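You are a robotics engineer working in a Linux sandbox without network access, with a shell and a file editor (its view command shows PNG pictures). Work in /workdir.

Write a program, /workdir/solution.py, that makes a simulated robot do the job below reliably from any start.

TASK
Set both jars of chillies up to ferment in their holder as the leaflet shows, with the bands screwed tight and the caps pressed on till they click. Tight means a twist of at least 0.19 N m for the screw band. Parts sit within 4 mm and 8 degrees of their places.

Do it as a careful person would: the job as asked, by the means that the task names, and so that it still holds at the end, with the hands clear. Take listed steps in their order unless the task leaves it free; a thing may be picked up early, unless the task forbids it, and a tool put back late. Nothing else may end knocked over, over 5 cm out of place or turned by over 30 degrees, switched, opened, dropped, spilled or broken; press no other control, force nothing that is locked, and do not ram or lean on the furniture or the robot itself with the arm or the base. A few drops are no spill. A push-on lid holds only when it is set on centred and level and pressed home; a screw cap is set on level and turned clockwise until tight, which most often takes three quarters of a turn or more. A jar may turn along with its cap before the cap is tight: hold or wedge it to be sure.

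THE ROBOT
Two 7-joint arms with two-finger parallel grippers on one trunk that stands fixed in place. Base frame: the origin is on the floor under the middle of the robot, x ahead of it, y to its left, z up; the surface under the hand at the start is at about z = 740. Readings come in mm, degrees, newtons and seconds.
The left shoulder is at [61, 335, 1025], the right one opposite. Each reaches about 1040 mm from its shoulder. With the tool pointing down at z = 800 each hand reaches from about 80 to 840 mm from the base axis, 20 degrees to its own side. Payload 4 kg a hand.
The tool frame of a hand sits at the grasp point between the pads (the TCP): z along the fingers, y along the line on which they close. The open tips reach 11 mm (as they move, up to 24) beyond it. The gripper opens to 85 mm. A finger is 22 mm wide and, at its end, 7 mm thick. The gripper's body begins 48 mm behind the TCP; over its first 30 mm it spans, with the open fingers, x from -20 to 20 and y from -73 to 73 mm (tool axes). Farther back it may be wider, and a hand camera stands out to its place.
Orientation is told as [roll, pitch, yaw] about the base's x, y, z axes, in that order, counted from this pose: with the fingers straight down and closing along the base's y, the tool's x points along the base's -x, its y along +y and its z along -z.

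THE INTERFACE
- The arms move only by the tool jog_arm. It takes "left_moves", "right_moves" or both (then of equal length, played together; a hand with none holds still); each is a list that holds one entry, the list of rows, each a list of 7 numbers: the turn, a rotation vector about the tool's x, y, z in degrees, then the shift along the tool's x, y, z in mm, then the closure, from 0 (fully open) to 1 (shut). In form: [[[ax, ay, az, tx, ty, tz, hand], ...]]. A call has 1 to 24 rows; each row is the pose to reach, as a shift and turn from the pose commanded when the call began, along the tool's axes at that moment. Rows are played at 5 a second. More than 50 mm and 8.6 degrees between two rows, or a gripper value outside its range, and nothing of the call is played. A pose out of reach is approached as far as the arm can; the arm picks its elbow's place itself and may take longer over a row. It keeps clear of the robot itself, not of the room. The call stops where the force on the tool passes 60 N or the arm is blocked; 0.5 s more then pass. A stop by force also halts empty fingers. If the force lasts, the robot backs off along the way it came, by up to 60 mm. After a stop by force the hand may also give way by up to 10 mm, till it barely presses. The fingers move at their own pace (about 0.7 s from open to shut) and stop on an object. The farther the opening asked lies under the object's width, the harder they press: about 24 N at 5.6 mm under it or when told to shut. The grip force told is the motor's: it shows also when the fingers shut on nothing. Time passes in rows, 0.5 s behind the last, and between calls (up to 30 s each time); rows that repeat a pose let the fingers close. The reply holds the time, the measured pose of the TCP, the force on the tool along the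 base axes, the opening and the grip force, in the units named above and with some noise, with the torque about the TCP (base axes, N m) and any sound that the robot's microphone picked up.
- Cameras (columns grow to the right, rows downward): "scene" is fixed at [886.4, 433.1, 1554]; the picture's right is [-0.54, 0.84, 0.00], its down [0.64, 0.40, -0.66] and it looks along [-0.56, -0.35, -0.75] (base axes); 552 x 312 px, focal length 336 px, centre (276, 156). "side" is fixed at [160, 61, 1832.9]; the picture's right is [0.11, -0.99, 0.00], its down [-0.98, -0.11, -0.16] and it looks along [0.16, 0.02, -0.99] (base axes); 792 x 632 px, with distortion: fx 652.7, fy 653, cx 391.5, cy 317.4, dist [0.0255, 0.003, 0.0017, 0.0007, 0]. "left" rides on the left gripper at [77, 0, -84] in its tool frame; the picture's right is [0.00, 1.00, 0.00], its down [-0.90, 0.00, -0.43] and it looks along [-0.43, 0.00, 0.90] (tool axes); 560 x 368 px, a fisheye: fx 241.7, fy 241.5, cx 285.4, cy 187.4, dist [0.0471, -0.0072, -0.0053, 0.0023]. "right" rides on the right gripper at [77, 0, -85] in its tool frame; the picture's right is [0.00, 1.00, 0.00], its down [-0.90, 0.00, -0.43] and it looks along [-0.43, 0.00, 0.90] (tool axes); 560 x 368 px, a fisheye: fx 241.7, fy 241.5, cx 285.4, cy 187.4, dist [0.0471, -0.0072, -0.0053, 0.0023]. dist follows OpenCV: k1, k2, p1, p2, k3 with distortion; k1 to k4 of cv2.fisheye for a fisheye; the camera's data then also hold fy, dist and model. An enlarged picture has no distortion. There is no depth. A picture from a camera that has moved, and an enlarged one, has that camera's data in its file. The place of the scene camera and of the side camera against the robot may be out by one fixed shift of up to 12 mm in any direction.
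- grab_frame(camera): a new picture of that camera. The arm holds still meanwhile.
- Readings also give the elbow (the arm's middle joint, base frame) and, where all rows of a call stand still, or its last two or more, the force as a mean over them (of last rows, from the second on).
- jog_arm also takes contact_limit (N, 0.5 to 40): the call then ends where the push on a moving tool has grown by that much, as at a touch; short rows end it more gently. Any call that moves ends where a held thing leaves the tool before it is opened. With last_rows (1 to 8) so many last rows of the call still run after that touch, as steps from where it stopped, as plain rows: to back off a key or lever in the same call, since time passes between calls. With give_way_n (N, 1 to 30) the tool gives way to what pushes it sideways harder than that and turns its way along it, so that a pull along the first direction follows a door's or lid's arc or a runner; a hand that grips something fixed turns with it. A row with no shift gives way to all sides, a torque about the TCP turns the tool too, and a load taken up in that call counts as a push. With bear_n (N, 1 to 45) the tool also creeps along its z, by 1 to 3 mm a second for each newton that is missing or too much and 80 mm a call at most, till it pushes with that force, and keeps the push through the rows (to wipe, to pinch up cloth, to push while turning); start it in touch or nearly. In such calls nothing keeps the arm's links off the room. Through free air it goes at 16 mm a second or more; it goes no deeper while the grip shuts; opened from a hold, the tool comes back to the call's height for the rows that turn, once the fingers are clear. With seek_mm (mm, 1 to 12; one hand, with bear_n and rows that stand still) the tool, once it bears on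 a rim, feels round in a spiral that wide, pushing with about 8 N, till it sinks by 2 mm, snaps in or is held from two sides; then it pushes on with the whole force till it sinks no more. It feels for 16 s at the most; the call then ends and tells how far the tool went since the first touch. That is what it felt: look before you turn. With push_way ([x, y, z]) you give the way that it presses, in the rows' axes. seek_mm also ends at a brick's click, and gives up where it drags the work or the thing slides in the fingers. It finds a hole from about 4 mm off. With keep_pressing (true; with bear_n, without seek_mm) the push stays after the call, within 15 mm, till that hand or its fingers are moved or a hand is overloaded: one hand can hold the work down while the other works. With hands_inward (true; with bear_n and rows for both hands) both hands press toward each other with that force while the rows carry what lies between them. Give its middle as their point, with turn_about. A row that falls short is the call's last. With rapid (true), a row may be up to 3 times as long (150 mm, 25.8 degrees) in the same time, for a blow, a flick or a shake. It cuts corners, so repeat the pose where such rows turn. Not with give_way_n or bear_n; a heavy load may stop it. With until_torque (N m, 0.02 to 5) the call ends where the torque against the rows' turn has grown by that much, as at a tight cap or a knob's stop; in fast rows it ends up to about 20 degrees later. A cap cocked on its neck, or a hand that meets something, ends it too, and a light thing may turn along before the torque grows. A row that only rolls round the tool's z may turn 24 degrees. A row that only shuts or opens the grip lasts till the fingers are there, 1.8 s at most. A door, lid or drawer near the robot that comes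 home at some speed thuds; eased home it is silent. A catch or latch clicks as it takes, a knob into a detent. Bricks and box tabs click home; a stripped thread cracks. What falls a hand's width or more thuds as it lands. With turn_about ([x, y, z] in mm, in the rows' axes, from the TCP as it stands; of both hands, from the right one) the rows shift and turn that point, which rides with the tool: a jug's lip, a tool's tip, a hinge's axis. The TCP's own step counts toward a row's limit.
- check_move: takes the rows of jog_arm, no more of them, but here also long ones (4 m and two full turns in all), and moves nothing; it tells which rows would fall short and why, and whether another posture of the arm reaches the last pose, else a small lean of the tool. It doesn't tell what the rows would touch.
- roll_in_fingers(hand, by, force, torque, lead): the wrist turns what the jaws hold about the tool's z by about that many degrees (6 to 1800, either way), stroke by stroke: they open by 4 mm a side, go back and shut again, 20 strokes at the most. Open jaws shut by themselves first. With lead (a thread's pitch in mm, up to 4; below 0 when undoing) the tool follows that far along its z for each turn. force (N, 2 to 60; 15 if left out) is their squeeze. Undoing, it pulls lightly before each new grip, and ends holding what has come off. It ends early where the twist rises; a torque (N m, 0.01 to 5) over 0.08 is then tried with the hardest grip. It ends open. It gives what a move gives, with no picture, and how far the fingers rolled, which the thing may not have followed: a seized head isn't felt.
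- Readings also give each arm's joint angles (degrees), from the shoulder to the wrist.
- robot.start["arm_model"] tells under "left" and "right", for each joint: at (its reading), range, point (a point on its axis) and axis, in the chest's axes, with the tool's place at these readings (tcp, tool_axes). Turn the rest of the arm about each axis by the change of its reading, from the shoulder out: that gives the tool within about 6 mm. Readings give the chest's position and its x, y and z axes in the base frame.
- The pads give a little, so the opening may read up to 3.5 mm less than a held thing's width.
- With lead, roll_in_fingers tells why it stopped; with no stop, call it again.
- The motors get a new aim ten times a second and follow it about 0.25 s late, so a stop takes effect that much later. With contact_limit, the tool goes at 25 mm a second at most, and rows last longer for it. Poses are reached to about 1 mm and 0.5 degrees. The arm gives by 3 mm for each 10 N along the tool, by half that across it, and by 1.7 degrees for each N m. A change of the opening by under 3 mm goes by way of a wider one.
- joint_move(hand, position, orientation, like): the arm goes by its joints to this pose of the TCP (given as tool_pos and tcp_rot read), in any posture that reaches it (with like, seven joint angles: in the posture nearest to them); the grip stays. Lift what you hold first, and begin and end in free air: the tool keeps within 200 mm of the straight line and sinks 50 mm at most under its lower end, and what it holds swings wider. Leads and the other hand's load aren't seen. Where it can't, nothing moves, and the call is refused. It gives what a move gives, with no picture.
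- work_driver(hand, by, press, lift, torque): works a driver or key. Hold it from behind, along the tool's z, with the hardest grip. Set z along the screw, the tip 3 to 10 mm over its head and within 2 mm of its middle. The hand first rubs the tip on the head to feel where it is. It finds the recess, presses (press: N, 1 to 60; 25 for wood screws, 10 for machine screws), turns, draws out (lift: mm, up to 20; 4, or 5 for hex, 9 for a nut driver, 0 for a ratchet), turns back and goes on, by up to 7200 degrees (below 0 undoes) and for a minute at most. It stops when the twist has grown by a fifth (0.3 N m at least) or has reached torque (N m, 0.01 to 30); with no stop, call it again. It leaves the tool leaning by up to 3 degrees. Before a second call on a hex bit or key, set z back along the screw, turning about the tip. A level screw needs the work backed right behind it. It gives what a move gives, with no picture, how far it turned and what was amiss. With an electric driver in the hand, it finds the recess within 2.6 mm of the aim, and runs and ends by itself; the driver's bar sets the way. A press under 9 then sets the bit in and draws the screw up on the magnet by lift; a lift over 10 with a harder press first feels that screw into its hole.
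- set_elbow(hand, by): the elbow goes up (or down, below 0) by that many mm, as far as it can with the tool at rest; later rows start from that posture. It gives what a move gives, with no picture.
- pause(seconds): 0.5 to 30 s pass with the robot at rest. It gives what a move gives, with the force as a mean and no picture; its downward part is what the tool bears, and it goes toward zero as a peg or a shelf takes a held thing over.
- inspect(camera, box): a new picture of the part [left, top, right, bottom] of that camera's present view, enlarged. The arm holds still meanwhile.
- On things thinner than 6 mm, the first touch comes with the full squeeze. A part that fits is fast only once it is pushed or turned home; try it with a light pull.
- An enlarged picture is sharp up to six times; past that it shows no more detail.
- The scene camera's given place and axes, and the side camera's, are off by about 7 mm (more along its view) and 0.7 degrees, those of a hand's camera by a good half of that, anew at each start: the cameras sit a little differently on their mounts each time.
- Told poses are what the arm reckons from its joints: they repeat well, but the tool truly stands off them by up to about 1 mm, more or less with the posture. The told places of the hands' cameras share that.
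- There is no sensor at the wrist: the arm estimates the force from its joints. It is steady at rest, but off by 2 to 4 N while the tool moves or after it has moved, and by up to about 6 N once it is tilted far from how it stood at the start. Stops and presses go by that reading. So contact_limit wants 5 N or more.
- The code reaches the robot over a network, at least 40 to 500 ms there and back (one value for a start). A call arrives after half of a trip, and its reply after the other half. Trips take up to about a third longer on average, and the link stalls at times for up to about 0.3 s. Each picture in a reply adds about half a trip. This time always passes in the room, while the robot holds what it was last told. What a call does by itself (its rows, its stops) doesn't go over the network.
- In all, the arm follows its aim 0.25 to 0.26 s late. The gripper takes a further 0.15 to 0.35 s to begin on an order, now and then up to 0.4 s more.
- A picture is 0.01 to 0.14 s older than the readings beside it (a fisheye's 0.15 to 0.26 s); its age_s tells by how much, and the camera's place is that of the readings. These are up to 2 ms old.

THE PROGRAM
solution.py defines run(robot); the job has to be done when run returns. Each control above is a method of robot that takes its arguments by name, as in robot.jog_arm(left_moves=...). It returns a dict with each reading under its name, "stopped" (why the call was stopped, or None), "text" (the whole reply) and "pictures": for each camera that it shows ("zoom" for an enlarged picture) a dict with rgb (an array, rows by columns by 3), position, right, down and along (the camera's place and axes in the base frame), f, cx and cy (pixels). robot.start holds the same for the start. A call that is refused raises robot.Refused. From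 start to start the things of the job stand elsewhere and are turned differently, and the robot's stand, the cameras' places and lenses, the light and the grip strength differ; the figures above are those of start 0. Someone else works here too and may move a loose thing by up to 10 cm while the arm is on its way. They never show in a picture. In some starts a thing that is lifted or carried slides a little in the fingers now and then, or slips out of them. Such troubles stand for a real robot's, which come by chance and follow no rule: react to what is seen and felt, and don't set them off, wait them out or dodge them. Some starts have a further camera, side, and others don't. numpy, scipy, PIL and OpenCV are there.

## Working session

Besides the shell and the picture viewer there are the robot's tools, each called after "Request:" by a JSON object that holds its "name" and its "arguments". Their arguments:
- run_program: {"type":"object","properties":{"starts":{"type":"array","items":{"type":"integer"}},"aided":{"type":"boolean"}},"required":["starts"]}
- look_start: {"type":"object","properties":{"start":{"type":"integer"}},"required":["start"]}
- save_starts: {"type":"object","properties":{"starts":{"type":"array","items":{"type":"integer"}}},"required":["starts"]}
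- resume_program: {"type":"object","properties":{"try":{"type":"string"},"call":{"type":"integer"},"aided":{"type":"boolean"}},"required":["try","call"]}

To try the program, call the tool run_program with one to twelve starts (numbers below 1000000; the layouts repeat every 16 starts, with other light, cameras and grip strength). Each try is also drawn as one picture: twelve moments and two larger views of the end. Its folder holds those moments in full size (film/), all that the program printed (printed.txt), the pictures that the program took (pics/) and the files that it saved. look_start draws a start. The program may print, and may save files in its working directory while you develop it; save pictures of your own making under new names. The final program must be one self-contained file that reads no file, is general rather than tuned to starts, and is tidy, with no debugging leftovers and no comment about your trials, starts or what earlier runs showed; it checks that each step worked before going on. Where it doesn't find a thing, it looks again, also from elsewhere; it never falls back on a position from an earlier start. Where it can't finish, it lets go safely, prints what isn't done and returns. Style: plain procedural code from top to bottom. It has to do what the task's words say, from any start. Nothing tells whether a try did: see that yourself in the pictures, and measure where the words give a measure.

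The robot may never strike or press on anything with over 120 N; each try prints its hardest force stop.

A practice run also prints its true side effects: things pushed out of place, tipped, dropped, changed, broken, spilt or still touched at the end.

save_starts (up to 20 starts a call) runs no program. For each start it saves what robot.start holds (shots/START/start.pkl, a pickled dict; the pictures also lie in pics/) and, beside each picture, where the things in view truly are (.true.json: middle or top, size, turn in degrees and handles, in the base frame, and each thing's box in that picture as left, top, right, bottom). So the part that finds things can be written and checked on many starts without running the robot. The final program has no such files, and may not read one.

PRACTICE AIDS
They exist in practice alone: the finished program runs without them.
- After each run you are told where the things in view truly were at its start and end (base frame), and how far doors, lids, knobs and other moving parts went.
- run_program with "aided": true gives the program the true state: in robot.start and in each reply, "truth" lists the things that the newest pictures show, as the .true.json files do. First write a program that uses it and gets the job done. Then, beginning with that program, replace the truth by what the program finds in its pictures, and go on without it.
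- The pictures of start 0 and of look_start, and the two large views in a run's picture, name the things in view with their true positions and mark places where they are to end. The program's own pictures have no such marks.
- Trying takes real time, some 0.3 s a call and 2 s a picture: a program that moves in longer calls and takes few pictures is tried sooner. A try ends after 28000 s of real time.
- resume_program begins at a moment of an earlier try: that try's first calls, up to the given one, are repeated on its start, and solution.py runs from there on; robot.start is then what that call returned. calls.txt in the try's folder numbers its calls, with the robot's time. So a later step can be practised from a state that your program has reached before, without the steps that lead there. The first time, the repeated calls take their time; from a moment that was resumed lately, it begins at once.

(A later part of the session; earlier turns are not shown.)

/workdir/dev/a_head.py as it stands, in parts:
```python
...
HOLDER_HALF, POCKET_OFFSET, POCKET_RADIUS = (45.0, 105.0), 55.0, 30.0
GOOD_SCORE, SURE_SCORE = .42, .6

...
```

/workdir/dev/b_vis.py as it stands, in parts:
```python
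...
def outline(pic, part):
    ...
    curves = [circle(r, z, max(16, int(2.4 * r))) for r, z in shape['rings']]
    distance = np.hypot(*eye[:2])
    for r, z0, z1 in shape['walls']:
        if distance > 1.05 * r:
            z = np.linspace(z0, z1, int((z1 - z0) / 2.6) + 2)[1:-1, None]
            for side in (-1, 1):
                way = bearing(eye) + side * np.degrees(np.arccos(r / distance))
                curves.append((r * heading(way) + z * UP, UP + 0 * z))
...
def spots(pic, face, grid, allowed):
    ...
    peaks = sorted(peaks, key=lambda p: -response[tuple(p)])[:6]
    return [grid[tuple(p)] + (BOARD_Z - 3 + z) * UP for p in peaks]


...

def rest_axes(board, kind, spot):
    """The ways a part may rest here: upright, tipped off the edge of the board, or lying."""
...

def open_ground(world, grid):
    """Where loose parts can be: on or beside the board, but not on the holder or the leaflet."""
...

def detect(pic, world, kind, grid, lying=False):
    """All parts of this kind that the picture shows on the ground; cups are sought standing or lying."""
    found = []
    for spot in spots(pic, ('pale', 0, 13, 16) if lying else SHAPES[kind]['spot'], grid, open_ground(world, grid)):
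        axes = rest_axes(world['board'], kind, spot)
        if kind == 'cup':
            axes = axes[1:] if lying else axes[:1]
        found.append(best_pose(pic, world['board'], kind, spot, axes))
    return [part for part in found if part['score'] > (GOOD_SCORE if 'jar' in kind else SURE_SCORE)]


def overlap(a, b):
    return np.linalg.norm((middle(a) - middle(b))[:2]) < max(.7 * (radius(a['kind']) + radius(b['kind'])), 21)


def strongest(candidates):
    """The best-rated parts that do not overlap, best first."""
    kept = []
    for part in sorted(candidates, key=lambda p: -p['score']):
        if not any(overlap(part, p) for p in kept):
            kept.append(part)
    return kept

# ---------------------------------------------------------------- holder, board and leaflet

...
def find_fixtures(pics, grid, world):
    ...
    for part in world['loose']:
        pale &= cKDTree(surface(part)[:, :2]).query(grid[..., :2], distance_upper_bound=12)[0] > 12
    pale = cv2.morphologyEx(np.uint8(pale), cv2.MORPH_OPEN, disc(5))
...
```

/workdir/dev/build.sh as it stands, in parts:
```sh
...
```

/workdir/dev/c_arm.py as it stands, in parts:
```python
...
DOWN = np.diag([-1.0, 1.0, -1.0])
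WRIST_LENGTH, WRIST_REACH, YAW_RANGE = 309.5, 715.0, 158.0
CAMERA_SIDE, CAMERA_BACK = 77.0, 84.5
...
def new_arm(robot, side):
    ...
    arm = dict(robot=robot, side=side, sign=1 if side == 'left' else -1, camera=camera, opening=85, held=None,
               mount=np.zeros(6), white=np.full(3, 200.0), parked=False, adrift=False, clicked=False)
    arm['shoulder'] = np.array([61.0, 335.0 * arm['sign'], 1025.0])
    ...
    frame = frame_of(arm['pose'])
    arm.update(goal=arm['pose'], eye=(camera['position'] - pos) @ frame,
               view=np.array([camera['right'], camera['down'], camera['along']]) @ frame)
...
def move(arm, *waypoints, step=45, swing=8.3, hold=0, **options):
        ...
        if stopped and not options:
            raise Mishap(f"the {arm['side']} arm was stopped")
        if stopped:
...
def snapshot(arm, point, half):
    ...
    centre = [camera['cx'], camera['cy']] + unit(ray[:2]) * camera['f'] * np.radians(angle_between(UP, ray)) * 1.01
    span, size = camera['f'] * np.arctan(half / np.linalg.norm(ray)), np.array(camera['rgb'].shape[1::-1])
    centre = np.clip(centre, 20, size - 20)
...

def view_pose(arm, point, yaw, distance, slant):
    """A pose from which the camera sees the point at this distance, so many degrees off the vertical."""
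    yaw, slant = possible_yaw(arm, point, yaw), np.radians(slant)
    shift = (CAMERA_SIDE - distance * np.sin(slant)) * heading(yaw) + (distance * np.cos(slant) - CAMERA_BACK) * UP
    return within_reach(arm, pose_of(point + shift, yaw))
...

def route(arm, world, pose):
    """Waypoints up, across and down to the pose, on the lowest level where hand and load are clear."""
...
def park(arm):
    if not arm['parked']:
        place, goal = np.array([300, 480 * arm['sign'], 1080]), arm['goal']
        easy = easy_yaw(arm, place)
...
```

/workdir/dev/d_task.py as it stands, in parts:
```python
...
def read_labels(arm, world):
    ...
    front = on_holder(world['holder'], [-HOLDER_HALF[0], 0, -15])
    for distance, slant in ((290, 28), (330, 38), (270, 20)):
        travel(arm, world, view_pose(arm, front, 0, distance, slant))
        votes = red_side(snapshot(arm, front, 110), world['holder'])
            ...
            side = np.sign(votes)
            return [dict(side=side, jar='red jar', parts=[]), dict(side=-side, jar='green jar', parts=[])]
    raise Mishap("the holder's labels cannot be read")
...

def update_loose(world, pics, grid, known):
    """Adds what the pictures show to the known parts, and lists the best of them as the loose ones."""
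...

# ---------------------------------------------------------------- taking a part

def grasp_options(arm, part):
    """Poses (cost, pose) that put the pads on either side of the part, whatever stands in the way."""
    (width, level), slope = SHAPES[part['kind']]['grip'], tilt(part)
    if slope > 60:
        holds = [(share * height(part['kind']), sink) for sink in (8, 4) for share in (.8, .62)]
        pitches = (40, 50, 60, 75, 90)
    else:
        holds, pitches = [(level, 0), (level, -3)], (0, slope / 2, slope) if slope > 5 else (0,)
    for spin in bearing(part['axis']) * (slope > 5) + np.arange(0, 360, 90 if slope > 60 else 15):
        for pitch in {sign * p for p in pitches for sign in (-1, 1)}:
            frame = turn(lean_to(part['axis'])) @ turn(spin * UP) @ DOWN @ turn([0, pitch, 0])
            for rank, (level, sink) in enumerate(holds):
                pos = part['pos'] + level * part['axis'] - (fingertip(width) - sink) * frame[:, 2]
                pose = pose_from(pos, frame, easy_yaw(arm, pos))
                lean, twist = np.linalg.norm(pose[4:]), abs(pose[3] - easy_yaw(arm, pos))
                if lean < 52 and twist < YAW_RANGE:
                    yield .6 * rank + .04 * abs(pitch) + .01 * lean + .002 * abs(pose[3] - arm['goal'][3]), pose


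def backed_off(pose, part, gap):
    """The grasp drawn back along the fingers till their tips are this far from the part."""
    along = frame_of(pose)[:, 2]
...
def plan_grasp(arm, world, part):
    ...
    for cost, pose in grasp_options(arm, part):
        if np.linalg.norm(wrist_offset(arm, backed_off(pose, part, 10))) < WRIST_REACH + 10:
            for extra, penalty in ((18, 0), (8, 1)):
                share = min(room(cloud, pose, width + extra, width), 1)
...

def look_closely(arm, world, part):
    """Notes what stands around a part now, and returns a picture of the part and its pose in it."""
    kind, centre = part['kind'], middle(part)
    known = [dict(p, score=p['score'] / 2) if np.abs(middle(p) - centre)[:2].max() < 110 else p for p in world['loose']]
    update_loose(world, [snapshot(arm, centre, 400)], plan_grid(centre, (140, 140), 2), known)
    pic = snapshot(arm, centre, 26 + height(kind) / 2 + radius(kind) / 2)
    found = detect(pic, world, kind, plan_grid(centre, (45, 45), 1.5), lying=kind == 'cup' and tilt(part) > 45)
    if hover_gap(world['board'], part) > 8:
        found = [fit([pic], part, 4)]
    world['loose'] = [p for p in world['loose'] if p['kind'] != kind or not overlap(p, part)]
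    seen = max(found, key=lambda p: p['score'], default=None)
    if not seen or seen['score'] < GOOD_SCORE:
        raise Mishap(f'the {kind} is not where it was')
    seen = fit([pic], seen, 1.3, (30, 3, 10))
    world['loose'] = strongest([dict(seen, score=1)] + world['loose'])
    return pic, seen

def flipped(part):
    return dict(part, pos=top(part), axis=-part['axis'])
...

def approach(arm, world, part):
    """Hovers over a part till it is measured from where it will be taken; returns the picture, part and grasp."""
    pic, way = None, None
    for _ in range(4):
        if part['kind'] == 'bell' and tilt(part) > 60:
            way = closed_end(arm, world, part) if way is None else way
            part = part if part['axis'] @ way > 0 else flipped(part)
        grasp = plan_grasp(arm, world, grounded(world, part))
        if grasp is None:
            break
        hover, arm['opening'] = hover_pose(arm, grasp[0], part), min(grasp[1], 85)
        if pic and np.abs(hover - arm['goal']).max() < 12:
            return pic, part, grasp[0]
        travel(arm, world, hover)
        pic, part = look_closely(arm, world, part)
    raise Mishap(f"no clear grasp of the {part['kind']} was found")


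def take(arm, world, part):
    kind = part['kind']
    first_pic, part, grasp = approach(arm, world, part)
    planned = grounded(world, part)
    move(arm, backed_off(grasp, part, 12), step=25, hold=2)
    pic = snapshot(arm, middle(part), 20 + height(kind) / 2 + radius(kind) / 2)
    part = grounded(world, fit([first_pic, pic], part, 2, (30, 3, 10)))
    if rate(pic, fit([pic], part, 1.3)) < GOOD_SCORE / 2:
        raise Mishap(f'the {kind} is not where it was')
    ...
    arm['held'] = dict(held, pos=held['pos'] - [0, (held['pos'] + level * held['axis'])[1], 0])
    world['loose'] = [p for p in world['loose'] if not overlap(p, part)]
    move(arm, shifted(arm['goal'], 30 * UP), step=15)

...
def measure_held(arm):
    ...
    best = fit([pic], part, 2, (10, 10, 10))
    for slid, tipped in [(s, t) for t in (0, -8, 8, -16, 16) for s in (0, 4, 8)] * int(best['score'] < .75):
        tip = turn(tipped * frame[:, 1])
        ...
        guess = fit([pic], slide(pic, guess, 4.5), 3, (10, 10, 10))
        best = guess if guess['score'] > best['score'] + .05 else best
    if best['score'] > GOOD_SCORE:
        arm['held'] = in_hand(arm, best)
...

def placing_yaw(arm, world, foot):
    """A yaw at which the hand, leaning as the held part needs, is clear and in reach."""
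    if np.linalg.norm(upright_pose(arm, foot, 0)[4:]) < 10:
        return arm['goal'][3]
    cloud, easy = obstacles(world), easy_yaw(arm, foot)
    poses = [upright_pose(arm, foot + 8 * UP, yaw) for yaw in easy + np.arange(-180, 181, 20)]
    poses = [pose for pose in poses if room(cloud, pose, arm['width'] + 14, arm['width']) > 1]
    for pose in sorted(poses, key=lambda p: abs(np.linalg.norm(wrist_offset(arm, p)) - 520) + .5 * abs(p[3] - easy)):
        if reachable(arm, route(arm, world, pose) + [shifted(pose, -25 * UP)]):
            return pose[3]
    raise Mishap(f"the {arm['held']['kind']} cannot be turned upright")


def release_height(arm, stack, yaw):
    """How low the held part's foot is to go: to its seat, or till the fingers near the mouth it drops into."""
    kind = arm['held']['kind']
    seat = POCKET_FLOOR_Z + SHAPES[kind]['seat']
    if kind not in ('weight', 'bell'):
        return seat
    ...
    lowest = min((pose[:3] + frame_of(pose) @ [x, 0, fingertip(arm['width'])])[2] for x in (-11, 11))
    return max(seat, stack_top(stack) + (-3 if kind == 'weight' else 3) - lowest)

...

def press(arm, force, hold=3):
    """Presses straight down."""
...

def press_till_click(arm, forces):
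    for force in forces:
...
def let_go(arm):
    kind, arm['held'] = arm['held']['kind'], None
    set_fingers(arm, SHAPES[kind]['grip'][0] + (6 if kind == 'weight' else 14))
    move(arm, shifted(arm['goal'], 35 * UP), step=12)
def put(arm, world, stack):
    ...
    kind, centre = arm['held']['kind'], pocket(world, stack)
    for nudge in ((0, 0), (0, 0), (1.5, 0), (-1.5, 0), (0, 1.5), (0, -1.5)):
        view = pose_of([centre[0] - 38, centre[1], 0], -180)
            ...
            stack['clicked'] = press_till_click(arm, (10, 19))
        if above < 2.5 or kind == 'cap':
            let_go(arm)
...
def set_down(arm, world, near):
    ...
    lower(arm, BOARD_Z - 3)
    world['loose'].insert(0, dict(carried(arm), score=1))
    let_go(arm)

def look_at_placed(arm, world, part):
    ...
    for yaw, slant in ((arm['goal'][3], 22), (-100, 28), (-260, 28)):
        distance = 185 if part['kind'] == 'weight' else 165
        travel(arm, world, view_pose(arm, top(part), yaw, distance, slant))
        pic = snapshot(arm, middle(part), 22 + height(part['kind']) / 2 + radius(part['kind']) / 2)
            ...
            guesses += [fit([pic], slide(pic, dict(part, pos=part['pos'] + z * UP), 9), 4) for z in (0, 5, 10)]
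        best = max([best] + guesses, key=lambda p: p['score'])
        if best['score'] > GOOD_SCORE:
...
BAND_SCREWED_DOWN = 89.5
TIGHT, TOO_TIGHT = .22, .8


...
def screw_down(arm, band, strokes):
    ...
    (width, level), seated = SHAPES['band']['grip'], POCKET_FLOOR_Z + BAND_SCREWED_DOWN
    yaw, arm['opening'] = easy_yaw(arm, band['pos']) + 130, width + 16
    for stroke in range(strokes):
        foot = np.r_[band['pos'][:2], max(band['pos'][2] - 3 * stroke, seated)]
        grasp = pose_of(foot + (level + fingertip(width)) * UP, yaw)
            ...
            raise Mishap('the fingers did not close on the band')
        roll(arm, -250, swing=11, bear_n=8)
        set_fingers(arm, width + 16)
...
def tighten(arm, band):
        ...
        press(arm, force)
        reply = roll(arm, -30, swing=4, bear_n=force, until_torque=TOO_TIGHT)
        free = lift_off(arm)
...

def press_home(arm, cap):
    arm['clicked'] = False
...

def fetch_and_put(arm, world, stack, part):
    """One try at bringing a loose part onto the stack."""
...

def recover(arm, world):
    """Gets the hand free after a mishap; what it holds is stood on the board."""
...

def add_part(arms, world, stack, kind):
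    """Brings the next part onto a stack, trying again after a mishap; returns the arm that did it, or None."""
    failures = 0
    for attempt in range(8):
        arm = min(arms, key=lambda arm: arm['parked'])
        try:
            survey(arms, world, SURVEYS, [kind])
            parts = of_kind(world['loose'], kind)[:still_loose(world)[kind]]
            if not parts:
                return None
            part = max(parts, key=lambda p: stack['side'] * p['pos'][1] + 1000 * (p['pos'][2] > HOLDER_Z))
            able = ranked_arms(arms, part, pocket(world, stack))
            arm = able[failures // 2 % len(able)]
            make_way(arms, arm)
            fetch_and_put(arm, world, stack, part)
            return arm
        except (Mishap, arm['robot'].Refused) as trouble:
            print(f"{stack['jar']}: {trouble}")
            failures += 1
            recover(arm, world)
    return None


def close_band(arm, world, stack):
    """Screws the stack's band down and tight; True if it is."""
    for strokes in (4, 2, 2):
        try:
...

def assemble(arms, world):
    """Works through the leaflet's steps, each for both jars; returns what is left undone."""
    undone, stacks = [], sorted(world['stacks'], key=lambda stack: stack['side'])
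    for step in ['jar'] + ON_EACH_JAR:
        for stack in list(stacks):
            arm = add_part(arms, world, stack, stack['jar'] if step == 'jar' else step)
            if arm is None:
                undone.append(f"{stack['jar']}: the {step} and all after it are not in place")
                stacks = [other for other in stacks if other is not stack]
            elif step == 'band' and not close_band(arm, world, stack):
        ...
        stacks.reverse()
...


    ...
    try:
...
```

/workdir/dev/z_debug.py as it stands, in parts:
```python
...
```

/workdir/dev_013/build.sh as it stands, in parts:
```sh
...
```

```bash
cd /workdir; rm -rf dev_014; cp -r dev dev_014; python3 - <<'E'
import re
def sub(f,a,b):
    s=open(f).read(); assert s.count(a)==1,(f,a,s.count(a)); open(f,'w').write(s.replace(a,b))
def between(f,a,b,new):
    s=open(f).read(); i=s.index(a); j=s.index(b,i); open(f,'w').write(s[:i]+new+s[j:])
V='dev/b_vis.py'; A='dev/c_arm.py'; T='dev/d_task.py'; H='dev/a_head.py'
sub(H,"GOOD_SCORE, SURE_SCORE = .42, .6","GOOD_SCORE, SURE_SCORE = .42, .72")
sub(V,"[:6]\n    return [grid","[:10]\n    return [grid")
between(V,"def rest_axes","def open_ground",'''def resting_poses(board, kind, spot, lying):
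    """The ways a part seen at this spot may rest: upright, tipped off the edge of the board, or lying."""
    axes = [heading(way) for way in range(0, 360, 30)] if lying else [UP]
    if kind == 'bell':
        axes += [heading(way) for way in range(0, 180, 30)]
    elif kind != 'cup':
        outside = board[:, :2] @ spot[:2] - board[:, 2]
        ways = [np.r_[edge[:2], 0] for edge, d in zip(board, outside) if -15 < d < radius(kind) + 15]
        ways += [unit(sum(ways))] if len(ways) > 1 else []
        tilts = (11, 17) if 'jar' in kind else (13, 21, 29)
        axes += [unit(UP + way * np.tan(np.radians(t))) for way in ways for t in tilts]
    return [dict(kind=kind, pos=spot - axis * (SHAPES[kind]['spot'][3] if axis[2] else height(kind) / 2), axis=axis)
            for axis in axes]


def fit_on_ground(pic, board, guess):
    """The fit of a part that rests on the ground near the guess."""
    part, tipped = settled(board, guess, pic['eye']), tilt(guess) > 4
    part = fit([pic], settled(board, slide(pic, part, 12), pic['eye']), 3, (30, 3, 8 if tipped else 3))
    part['score'] -= min(.15, .025 * max(0, abs(hover_gap(board, part)) - 2)) + .03 * tipped
    return part


def best_of(parts):
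    return max(parts, key=lambda part: part['score'])


''')
between(V,"def detect","# ---------------------------------------------------------------- holder",'''def detect(pic, world, kind, grid, lying=False):
    """Whatever looks like a part of this kind on the ground; cups are sought either standing or lying."""
    board, face = world['board'], ('pale', 0, 13, 16) if lying else SHAPES[kind]['spot']
    return [best_of([fit_on_ground(pic, board, guess) for guess in resting_poses(board, kind, spot, lying)])
            for spot in spots(pic, face, grid, open_ground(world, grid))]


def distance(a, b):
    return np.linalg.norm((middle(a) - middle(b))[:2])


def overlap(a, b):
    return distance(a, b) < max(.7 * (radius(a['kind']) + radius(b['kind'])), 21)


def beside(points, part, margin):
    """Which points lie, seen from above, at least this far from the part."""
    return cKDTree(surface(part)[:, :2]).query(points[..., :2], distance_upper_bound=margin)[0] > margin


''')
sub(V,"pale &= cKDTree(surface(part)[:, :2]).query(grid[..., :2], distance_upper_bound=12)[0] > 12","pale &= beside(grid, part, 12)")
sub(V,"    distance = np.hypot(*eye[:2])\n    for r, z0, z1 in shape['walls']:\n        if distance > 1.05 * r:","    aside = np.hypot(*eye[:2])\n    for r, z0, z1 in shape['walls']:\n        if aside > 1.05 * r:")
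sub(V,"np.arccos(r / distance)","np.arccos(r / aside)")

sub(A,"WRIST_LENGTH, WRIST_REACH, YAW_RANGE = 309.5, 715.0, 158.0","WRIST_LENGTH, WRIST_NEAR, WRIST_REACH, YAW_RANGE = 309.5, 280.0, 715.0, 158.0")
sub(A,"    span, size = camera['f'] * np.arctan(half / np.linalg.norm(ray)), np.array(camera['rgb'].shape[1::-1])",
      "    span, size = max(camera['f'] * np.arctan(half / np.linalg.norm(ray)), 48), np.array(camera['rgb'].shape[1::-1])")
sub(A,'''raise Mishap(f"the {arm['side']} arm was stopped")''','''raise Mishap(f"the {arm['side']} arm {stopped}")''')
sub(A,"def view_pose(arm, point, yaw, distance, slant):\n    \"\"\"A pose from which the camera sees the point at this distance, so many degrees off the vertical.\"\"\"\n    yaw, slant = possible_yaw(arm, point, yaw), np.radians(slant)\n    shift = (CAMERA_SIDE - distance * np.sin(slant)) * heading(yaw) + (distance * np.cos(slant) - CAMERA_BACK) * UP",
      "def view_pose(arm, point, yaw, length, slant):\n    \"\"\"A pose from which the camera sees the point at this length, so many degrees off the vertical.\"\"\"\n    yaw, slant = possible_yaw(arm, point, yaw), np.radians(slant)\n    shift = (CAMERA_SIDE - length * np.sin(slant)) * heading(yaw) + (length * np.cos(slant) - CAMERA_BACK) * UP")
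sub(A,"def route(arm, world, pose):",'''def wrist_fits(arm, world, pose):
    """Whether the wrist is at a possible length from the shoulder, and not far out past either end of the board."""
    offset, ends = wrist_offset(arm, pose), world['board'][np.abs(world['board'][:, 1]) > .7]
    beyond = (ends[:, :2] @ (arm['shoulder'] + offset)[:2] - ends[:, 2]).max()
    return WRIST_NEAR < np.linalg.norm(offset) < WRIST_REACH + 10 and beyond < 170


def route(arm, world, pose):''')
sub(A,"480 * arm['sign']","440 * arm['sign']")

sub(T,"    for distance, slant in ((290, 28), (330, 38), (270, 20)):\n        travel(arm, world, view_pose(arm, front, 0, distance, slant))","    for length, slant in ((290, 28), (330, 38), (270, 20)):\n        travel(arm, world, view_pose(arm, front, 0, length, slant))")
sub(T,"return [dict(side=side, jar='red jar', parts=[]), dict(side=-side, jar='green jar', parts=[])]","return [dict(side=side * sign, jar=jar, parts=[], undone=[])\n                    for sign, jar in ((1, 'red jar'), (-1, 'green jar'))]")
between(T,"def update_loose","# ---------------------------------------------------------------- taking",'''def lacking(world, kind):
    return len(of_kind(world['loose'], kind)) < still_loose(world)[kind]


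def forget(world, part):
    world['loose'] = [other for other in world['loose'] if not overlap(other, part)]


def remember(world, part):
    """Lists a part as loose. If that makes one too many, a near one was moved here or the least clear is not real."""
    forget(world, part)
    world['loose'].append(part)
    world['fixtures'] = world['fixtures'][beside(world['fixtures'], part, 6) | (world['fixtures'][:, 3] > 5)]
    same = of_kind(world['loose'], part['kind'])
    if len(same) > still_loose(world)[part['kind']]:
        forget(world, min(same, key=lambda other: other['score'] - (0 < distance(other, part) < 120)))


def is_news(world, part, certainty):
    """Whether a fit is this sure, and no part that is known to be there explains it."""
    rivals = [other for other in world['loose'] if overlap(other, part)]
    return (part['score'] > certainty * (GOOD_SCORE if 'jar' in part['kind'] else SURE_SCORE)
            and all(part['score'] > other['score'] and part['kind'] != other['kind'] for other in rivals))


def measure(arm, world, guess):
    """An enlarged picture of the place where a part should be, and the part's best fit in it."""
    kind, grid = guess['kind'], plan_grid(middle(guess), (45, 45), 1.5)
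    pic = snapshot(arm, middle(guess), 26 + height(kind) / 2 + radius(kind) / 2)
    if hover_gap(world['board'], guess) > 15:
        return pic, fit([pic], guess, 4)
    found = [fit_on_ground(pic, world['board'], guess)] + detect(pic, world, kind, grid)
    if kind == 'cup' and best_of(found)['score'] < .85:
        found += detect(pic, world, kind, grid, lying=True)
    return pic, best_of(found)


def look_round(arm, world, point, half):
    """Seeks parts around a point that are not known to be there, and makes sure of each in an enlarged picture."""
    pic, grid = snapshot(arm, point, 400), plan_grid(point, half, 2)
    guesses = [guess for kind in still_loose(world) for guess in detect(pic, world, kind, grid)]
    if 'cup' in still_loose(world) and lacking(world, 'cup'):
        guesses += detect(pic, world, 'cup', grid, lying=True)
    for guess in sorted(guesses, key=lambda guess: -guess['score']):
        if is_news(world, guess, .8 if lacking(world, guess['kind']) else 1.1):
            seen = measure(arm, world, guess)[1]
            if is_news(world, seen, 1):
                remember(world, seen)


def go_to_view(arm, world, view):
    """Takes the camera high over the board; returns the point that it looks at."""
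    ahead, aside, camera_side = view
    point = on_holder(world['holder'], [ahead - 50, arm['sign'] * aside, -25])
    pose = view_pose(arm, point, -90 * arm['sign'] * camera_side, 420, 13)
    move(arm, raised(arm, arm['goal'], 1000), pose, hold=2)
    return point


def survey(arms, world, kinds):
    """Looks over the board, from one viewpoint after another, till all parts of these kinds are found."""
    for views in SURVEYS:
        for arm in sorted(arms, key=lambda arm: arm['parked']):
            for view in views:
                if not any(lacking(world, kind) for kind in kinds):
                    return
                make_way(arms, arm)
                look_round(arm, world, go_to_view(arm, world, view), (320, 230))


def get_bearings(arms):
    """Calibrates both cameras, and finds the holder, the board, the leaflet and the parts."""
    make_way(arms, arms[0])
    world = dict(holder=find_holder(arms[0]), fixtures=np.empty((0, 4)), loose=[], stacks=[], failed=[])
    pics = []
    for arm in arms:
        make_way(arms, arm)
        calibrate(arm, world)
        world['stacks'] = world['stacks'] or read_labels(arm, world)
        pics += [snapshot(arm, go_to_view(arm, world, view), 400) for view in SURVEYS[0]]
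    grid = plan_grid(world['holder'], (360, 560), 2)
    world.update(board=find_board(pics, grid), leaflet=find_leaflet(pics, grid, world['holder']))
    survey(arms, world, still_loose(world))
    world['fixtures'] = find_fixtures(pics, grid, world)
    return world


''')
between(T,"def grasp_options","def backed_off",'''def grasp_options(arm, part):
    """Poses (cost, pose) that put the pads on either side of the part, whatever stands in the way."""
    (width, level), slope = SHAPES[part['kind']]['grip'], tilt(part)
    if slope > 60:
        holds = [(share * height(part['kind']), sink) for sink in (8, 4) for share in (.8, .62)]
        pitches = {pitch: .04 * pitch for pitch in (40, 50, 60, 75, 90)}
    else:
        holds, pitches = [(level, 0), (level, -3)], {0: 0, 10: 1.5, 20: 3}
        pitches.update({pitch: .04 * pitch for pitch in (slope / 2, slope) if slope > 5})
    for spin in bearing(part['axis']) * (slope > 5) + np.arange(0, 360, 90 if slope > 60 else 15):
        for pitch in {sign * p for p in pitches for sign in (-1, 1)}:
            frame = turn(lean_to(part['axis'])) @ turn(spin * UP) @ DOWN @ turn([0, pitch, 0])
            for rank, (level, sink) in enumerate(holds):
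                pos = part['pos'] + level * part['axis'] - (fingertip(width) - sink) * frame[:, 2]
                pose = pose_from(pos, frame, easy_yaw(arm, pos))
                lean, twist = np.linalg.norm(pose[4:]), abs(pose[3] - easy_yaw(arm, pos))
                if lean < 52 and twist < YAW_RANGE:
                    yield .6 * rank + pitches[abs(pitch)] + .01 * lean + .002 * abs(pose[3] - arm['goal'][3]), pose


''')
sub(T,"        if np.linalg.norm(wrist_offset(arm, backed_off(pose, part, 10))) < WRIST_REACH + 10:\n","        if wrist_fits(arm, world, shifted(pose, 10 * UP)):\n            cost += sum(2 for other in world['failed'] if np.abs(pose - other).max() < 20)\n")
between(T,"def look_closely","def flipped",'''def look_closely(arm, world, part):
    """Notes what stands around a part now, and returns a picture of the part and its pose in it."""
    pic, seen = measure(arm, world, part)
    forget(world, part)
    there = seen['score'] > GOOD_SCORE and (distance(seen, part) < 12 or is_news(world, seen, 1))
    if there:
        seen = fit([pic], seen, 1.3, (30, 3, 10))
        remember(world, dict(seen, score=1))
    look_round(arm, world, middle(part), (140, 140))
    if not there:
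        raise Mishap(f"the {part['kind']} is not where it was")
    return pic, seen


''')
between(T,"def approach","    planned = grounded",'''def approach(arm, world, part):
    """Hovers over a part till it is measured from where it will be taken; returns the picture, part and grasp."""
    pic, way = None, None
    for _ in range(5):
        if part['kind'] == 'bell' and tilt(part) > 60:
            way = closed_end(arm, world, part) if way is None else way
            part = part if part['axis'] @ way > 0 else flipped(part)
        grasp = plan_grasp(arm, world, grounded(world, part))
        if grasp:
            arm.update(grasp=grasp[0], opening=min(grasp[1], 85))
            hover = hover_pose(arm, grasp[0], part)
            if pic and np.abs(hover - arm['goal']).max() < 12:
                return pic, part, grasp[0]
        elif pic:
            break
        else:
            hover = view_pose(arm, top(part), arm['goal'][3], 220, 22)
        travel(arm, world, hover)
        pic, part = look_closely(arm, world, part)
    raise Mishap(f"no clear grasp of the {part['kind']} was found")


def take(arm, world, part):
    kind = part['kind']
    first_pic, part, grasp = approach(arm, world, part)
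''')
sub(T,"    if rate(pic, fit([pic], part, 1.3)) < GOOD_SCORE / 2:","    if fit([pic], part, 1.3)['edges'] < .3:")
sub(T,"    world['loose'] = [p for p in world['loose'] if not overlap(p, part)]\n    move(arm, shifted(arm['goal'], 30 * UP), step=15)","    forget(world, part)\n    move(arm, shifted(arm['goal'], 30 * UP), step=15)")
sub(T,"int(best['score'] < .75)","int(best['edges'] < .75)")
sub(T,"guess if guess['score'] > best['score'] + .05 else best\n    if best['score'] > GOOD_SCORE:","guess if guess['edges'] > best['edges'] + .05 else best\n    if best['edges'] > .5:")
between(T,"def placing_yaw","def release_height",'''def placing_yaw(arm, world, foot):
    """A yaw at which the hand, leaning as the held part needs, is clear and in reach."""
    if np.linalg.norm(upright_pose(arm, foot, 0)[4:]) < 10:
        return arm['goal'][3]
    cloud, easy, options = obstacles(world), easy_yaw(arm, foot), []
    for yaw in easy + np.arange(-180, 181, 20):
        pose = upright_pose(arm, foot + 8 * UP, yaw)
        share = min(room(cloud, pose, arm['width'] + 14, arm['width']), 1)
        if share > .2 and wrist_fits(arm, world, pose):
            stretch = abs(np.linalg.norm(wrist_offset(arm, pose)) - 520)
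            options.append((stretch + .5 * abs(yaw - easy) - 400 * share, pose))
    for _, pose in sorted(options, key=lambda option: option[0]):
        if reachable(arm, route(arm, world, pose) + [shifted(pose, -25 * UP)]):
            return pose[3]
    raise Mishap(f"the {arm['held']['kind']} cannot be turned upright")


''')
sub(T,"(-3 if kind == 'weight' else 3)","(-6 if kind == 'weight' else 3)")
between(T,"def press(arm","def press_till_click",'''def pushing(arm, force, inwards=.4):
    """Options of a move that presses down. The arm bends outwards under the load, so the push is aimed inwards."""
    way = unit(-UP - inwards * heading(bearing(arm['pose'][:3] - arm['shoulder'])))
    return dict(bear_n=force, push_way=(way @ frame_of(arm['goal'])).tolist())


def press(arm, force, hold=3):
    move(arm, hold=hold, **pushing(arm, force))


''')
sub(T,"(6 if kind == 'weight' else 14)","(5 if kind == 'weight' else 14)")
sub(T,"((0, 0), (0, 0), (1.5, 0), (-1.5, 0), (0, 1.5), (0, -1.5))","((0, 0), (0, 0), (1, 0), (-1, 0), (0, 1), (0, -1))")
sub(T,"        if above < 2.5 or kind == 'cap':","        elif above > 2.5 and overshoot:\n            move(arm, hold=2, seek_mm=3, **pushing(arm, 12, inwards=0))\n            above = carried(arm)['pos'][2] - level\n        if above < 2.5 or kind == 'cap':")
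sub(T,"    world['loose'].insert(0, dict(carried(arm), score=1))\n    let_go(arm)","    remember(world, dict(carried(arm), score=1))\n    let_go(arm)")
sub(T,"        distance = 185 if part['kind'] == 'weight' else 165\n        travel(arm, world, view_pose(arm, top(part), yaw, distance, slant))","        travel(arm, world, view_pose(arm, top(part), yaw, 185 if part['kind'] == 'weight' else 165, slant))")
sub(T,"best = max([best] + guesses, key=lambda p: p['score'])","best = best_of([best] + guesses)")
sub(T,"roll(arm, -250, swing=11, bear_n=8)","roll(arm, -220, swing=11, bear_n=8)")
sub(T,"easy_yaw(arm, band['pos']) + 130, width + 16","easy_yaw(arm, band['pos']) + 110, width + 16")
sub(T,"band['pos'][2] - 3 * stroke","band['pos'][2] - 2.5 * stroke")
sub(T,"swing=4, bear_n=force, until_torque=TOO_TIGHT)","swing=4, until_torque=TOO_TIGHT, **pushing(arm, force))")
sub(T,"def press_home(",'''def centre_weight(arm, weight, meant):
    """Draws the weight to the middle of its jar, with the fingertips pressed onto its knob."""
    touch_top(arm, weight, 0, arm['goal'][3])
    press(arm, 6, hold=2)
    move(arm, shifted(arm['goal'], (meant['pos'] - weight['pos']) * [1, 1, 0]), step=1, hold=2, **pushing(arm, 6, 0))
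    lift_off(arm)


def press_home(''')
between(T,"def fetch_and_put","def recover",'''def fetch_and_put(arms, arm, world, stack, part):
    """One try at bringing a loose part onto the stack."""
    kind, place = part['kind'], pocket(world, stack)
    take(arm, world, part)
    if span(arm, place) > 680:
        set_down(arm, world, place)
        raise Mishap(f'the {kind} is handed over by way of the board')
    meant = put(arm, world, stack)
    seen = look_at_placed(arm, world, meant)
    if seen['score'] < GOOD_SCORE:
        survey(arms, world, [kind])
        if not lacking(world, kind):
            raise Mishap(f'the {kind} fell beside its place')
        stack['undone'].append(f'the {kind} could not be seen in its place')
        seen = meant
    elif kind == 'cap' and not stack['clicked'] and tilt(seen) < 10:
        stack['clicked'] = press_home(arm, seen)
        seen = look_at_placed(arm, world, meant)
    elif kind == 'weight':
        for _ in range(3):
            if distance(seen, meant) > WEIGHT_PLAY and top(seen)[2] < stack_top(stack):
                centre_weight(arm, seen, meant)
                seen = look_at_placed(arm, world, meant)
    if not sits_right(seen, meant):
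        if kind != 'weight' or top(seen)[2] > stack_top(stack) + 3:
            remember(world, dict(seen, score=1))
            raise Mishap(f'the {kind} sits askew')
        stack['undone'].append('the weight lies off the middle')
    stack['parts'].append(dict(meant, pos=np.r_[seen['pos'][:2], meant['pos'][2]]))


''')
sub(T,"TIGHT, TOO_TIGHT = .22, .8","TIGHT, TOO_TIGHT = .22, .8\nWEIGHT_PLAY = 1.7")
between(T,"def add_part","def close_band",'''def add_part(arms, world, stack, kind):
    """Brings the next part onto a stack, trying again after a mishap; returns the arm that did it, or None."""
    world['failed'] = []
    for attempt in range(10):
        arm = min(arms, key=lambda arm: arm['parked'])
        try:
            if not of_kind(world['loose'], kind):
                survey(arms, world, [kind])
            parts = sorted(of_kind(world['loose'], kind), key=lambda part: -stack['side'] * part['pos'][1])
            parts = [part for part in parts if part['pos'][2] > BOARD_Z + 10 and tilt(part) < 60] or parts
            choices = [(arm, part) for part in parts for arm in ranked_arms(arms, part, pocket(world, stack))]
            if not choices:
                return None
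            arm, part = choices[attempt // 2 % len(choices)]
            make_way(arms, arm)
            fetch_and_put(arms, arm, world, stack, part)
            return arm
        except (Mishap, arm['robot'].Refused) as trouble:
            print(f"{stack['jar']}: {trouble}")
            world['failed'].append(arm['grasp'])
            recover(arm, world)
    return None


''')
sub(A,"parked=False, adrift=False, clicked=False)","parked=False, adrift=False, clicked=False)")
sub(A,"arm.update(goal=arm['pose'], eye=","arm.update(goal=arm['pose'], grasp=arm['pose'], eye=")
sub(T,"for strokes in (4, 2, 2):","for strokes in (3, 2, 2):")
s=open(T).read(); i=s.index("def assemble")
open(T,'w').write(s[:i]+'''def assemble(arms, world):
    """Works through the leaflet's steps, each for both jars; returns what is left undone."""
    stacks = sorted(world['stacks'], key=lambda stack: stack['side'])
    for step in ['jar'] + ON_EACH_JAR:
        for stack in list(stacks):
            arm = add_part(arms, world, stack, stack['jar'] if step == 'jar' else step)
            if arm is None:
                stack['undone'].append(f'the {step} and all after it are not in place')
                stacks = [other for other in stacks if other is not stack]
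            elif step == 'band' and not close_band(arm, world, stack):
                stack['undone'].append('the band may not be tight')
            elif step == 'cap' and not stack['clicked']:
                stack['undone'].append('the cap was not heard to click')
        stacks.reverse()
    return [f"{stack['jar']}: {what}" for stack in world['stacks'] for what in stack['undone']]


def run(robot):
    arms = [new_arm(robot, 'left'), new_arm(robot, 'right')]
    try:
        undone = assemble(arms, get_bearings(arms))
    except (Mishap, robot.Refused) as trouble:
        undone = [f'the jars are not set up: {trouble}']
    for arm in arms:
        try:
            park(arm)
        except (Mishap, robot.Refused) as trouble:
            print(f'While getting clear: {trouble}')
    print('Not done: ' + '; '.join(undone) if undone else 'Both jars are set up.')
''')
Z='dev/z_debug.py'
between(Z,"def _ul(","_wrap('plan_grasp'",'''def _lr(r, dt, arm, world, point, half):
    _log('  loose', len(world['loose']), 'of', sum(still_loose(world).values()), 'cpu %.1f' % dt)
def _setw(arm, world, *a): _D['world'] = world
_wrap('look_round', _lr, _setw)
_wrap('measure', lambda r, dt, arm, world, g: _log('  MEAS %s %.2f tilt %.0f ->' % (g['kind'], g['score'], tilt(g)), 'e %.2f c %.2f' % (r[1]['edges'], r[1]['colours']), _desc(r[1])))
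def _gb(world, dt, arms):
    for p in world['loose']: _log('     ', _desc(p))
    _log('     leaflet', world['leaflet'])
    if _ONLY_SURVEY: raise SystemExit
_wrap('get_bearings', _gb)
_wrap('centre_weight', None, lambda arm, w, m: _log('  CENTRE', m['pos'] - w['pos']))
''')
sub(Z,"    except Exception: print","    except SystemExit: pass\n    except Exception: print")
sub(Z,"_RESUME = None","_RESUME = _ONLY_SURVEY = None")
sub(Z,"a.setdefault('clicked', False)","a.setdefault('clicked', False); a.setdefault('grasp', a['pose'])\n            world.setdefault('failed', []); [s.setdefault('undone', []) for s in world['stacks']]")
sub(Z,"if _D['truth']:\n        _real","if _D['truth'] and _SPY:\n        _real")
sub(Z,"if 'bear_n' in k and _D['truth']:","if 'bear_n' in k and _D['truth'] and _SPY:")
sub(Z,"_RESUME = _ONLY_SURVEY = None","_RESUME = _ONLY_SURVEY = _SPY = None")
E
dev/build.sh "_ONLY_SURVEY=1"; python3 -c "
import cv2;print(cv2.imread('runs/014_start111/pics/'+sorted(__import__('os').listdir('runs/014_start111/pics'))[-1]).shape)"
```

```text
1433 /tmp/final.py
(560, 560, 3)
```

```bash
cd /workdir; python3 - <<'E'
def sub(f,a,b):
    s=open(f).read(); assert s.count(a)==1,(f,a,s.count(a)); open(f,'w').write(s.replace(a,b))
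T='dev/d_task.py'
sub(T,"    if hover_gap(world['board'], guess) > 15:","    if not off_holder(world['holder'], guess['pos'], -10):")
sub(T,"        survey(arms, world, [kind])\n        if not lacking","        survey(arms, world, [kind])\n        make_way(arms, arm)\n        if not lacking")
E
dev/build.sh "_ONLY_SURVEY=1"
```

```text
1434 /tmp/final.py
```

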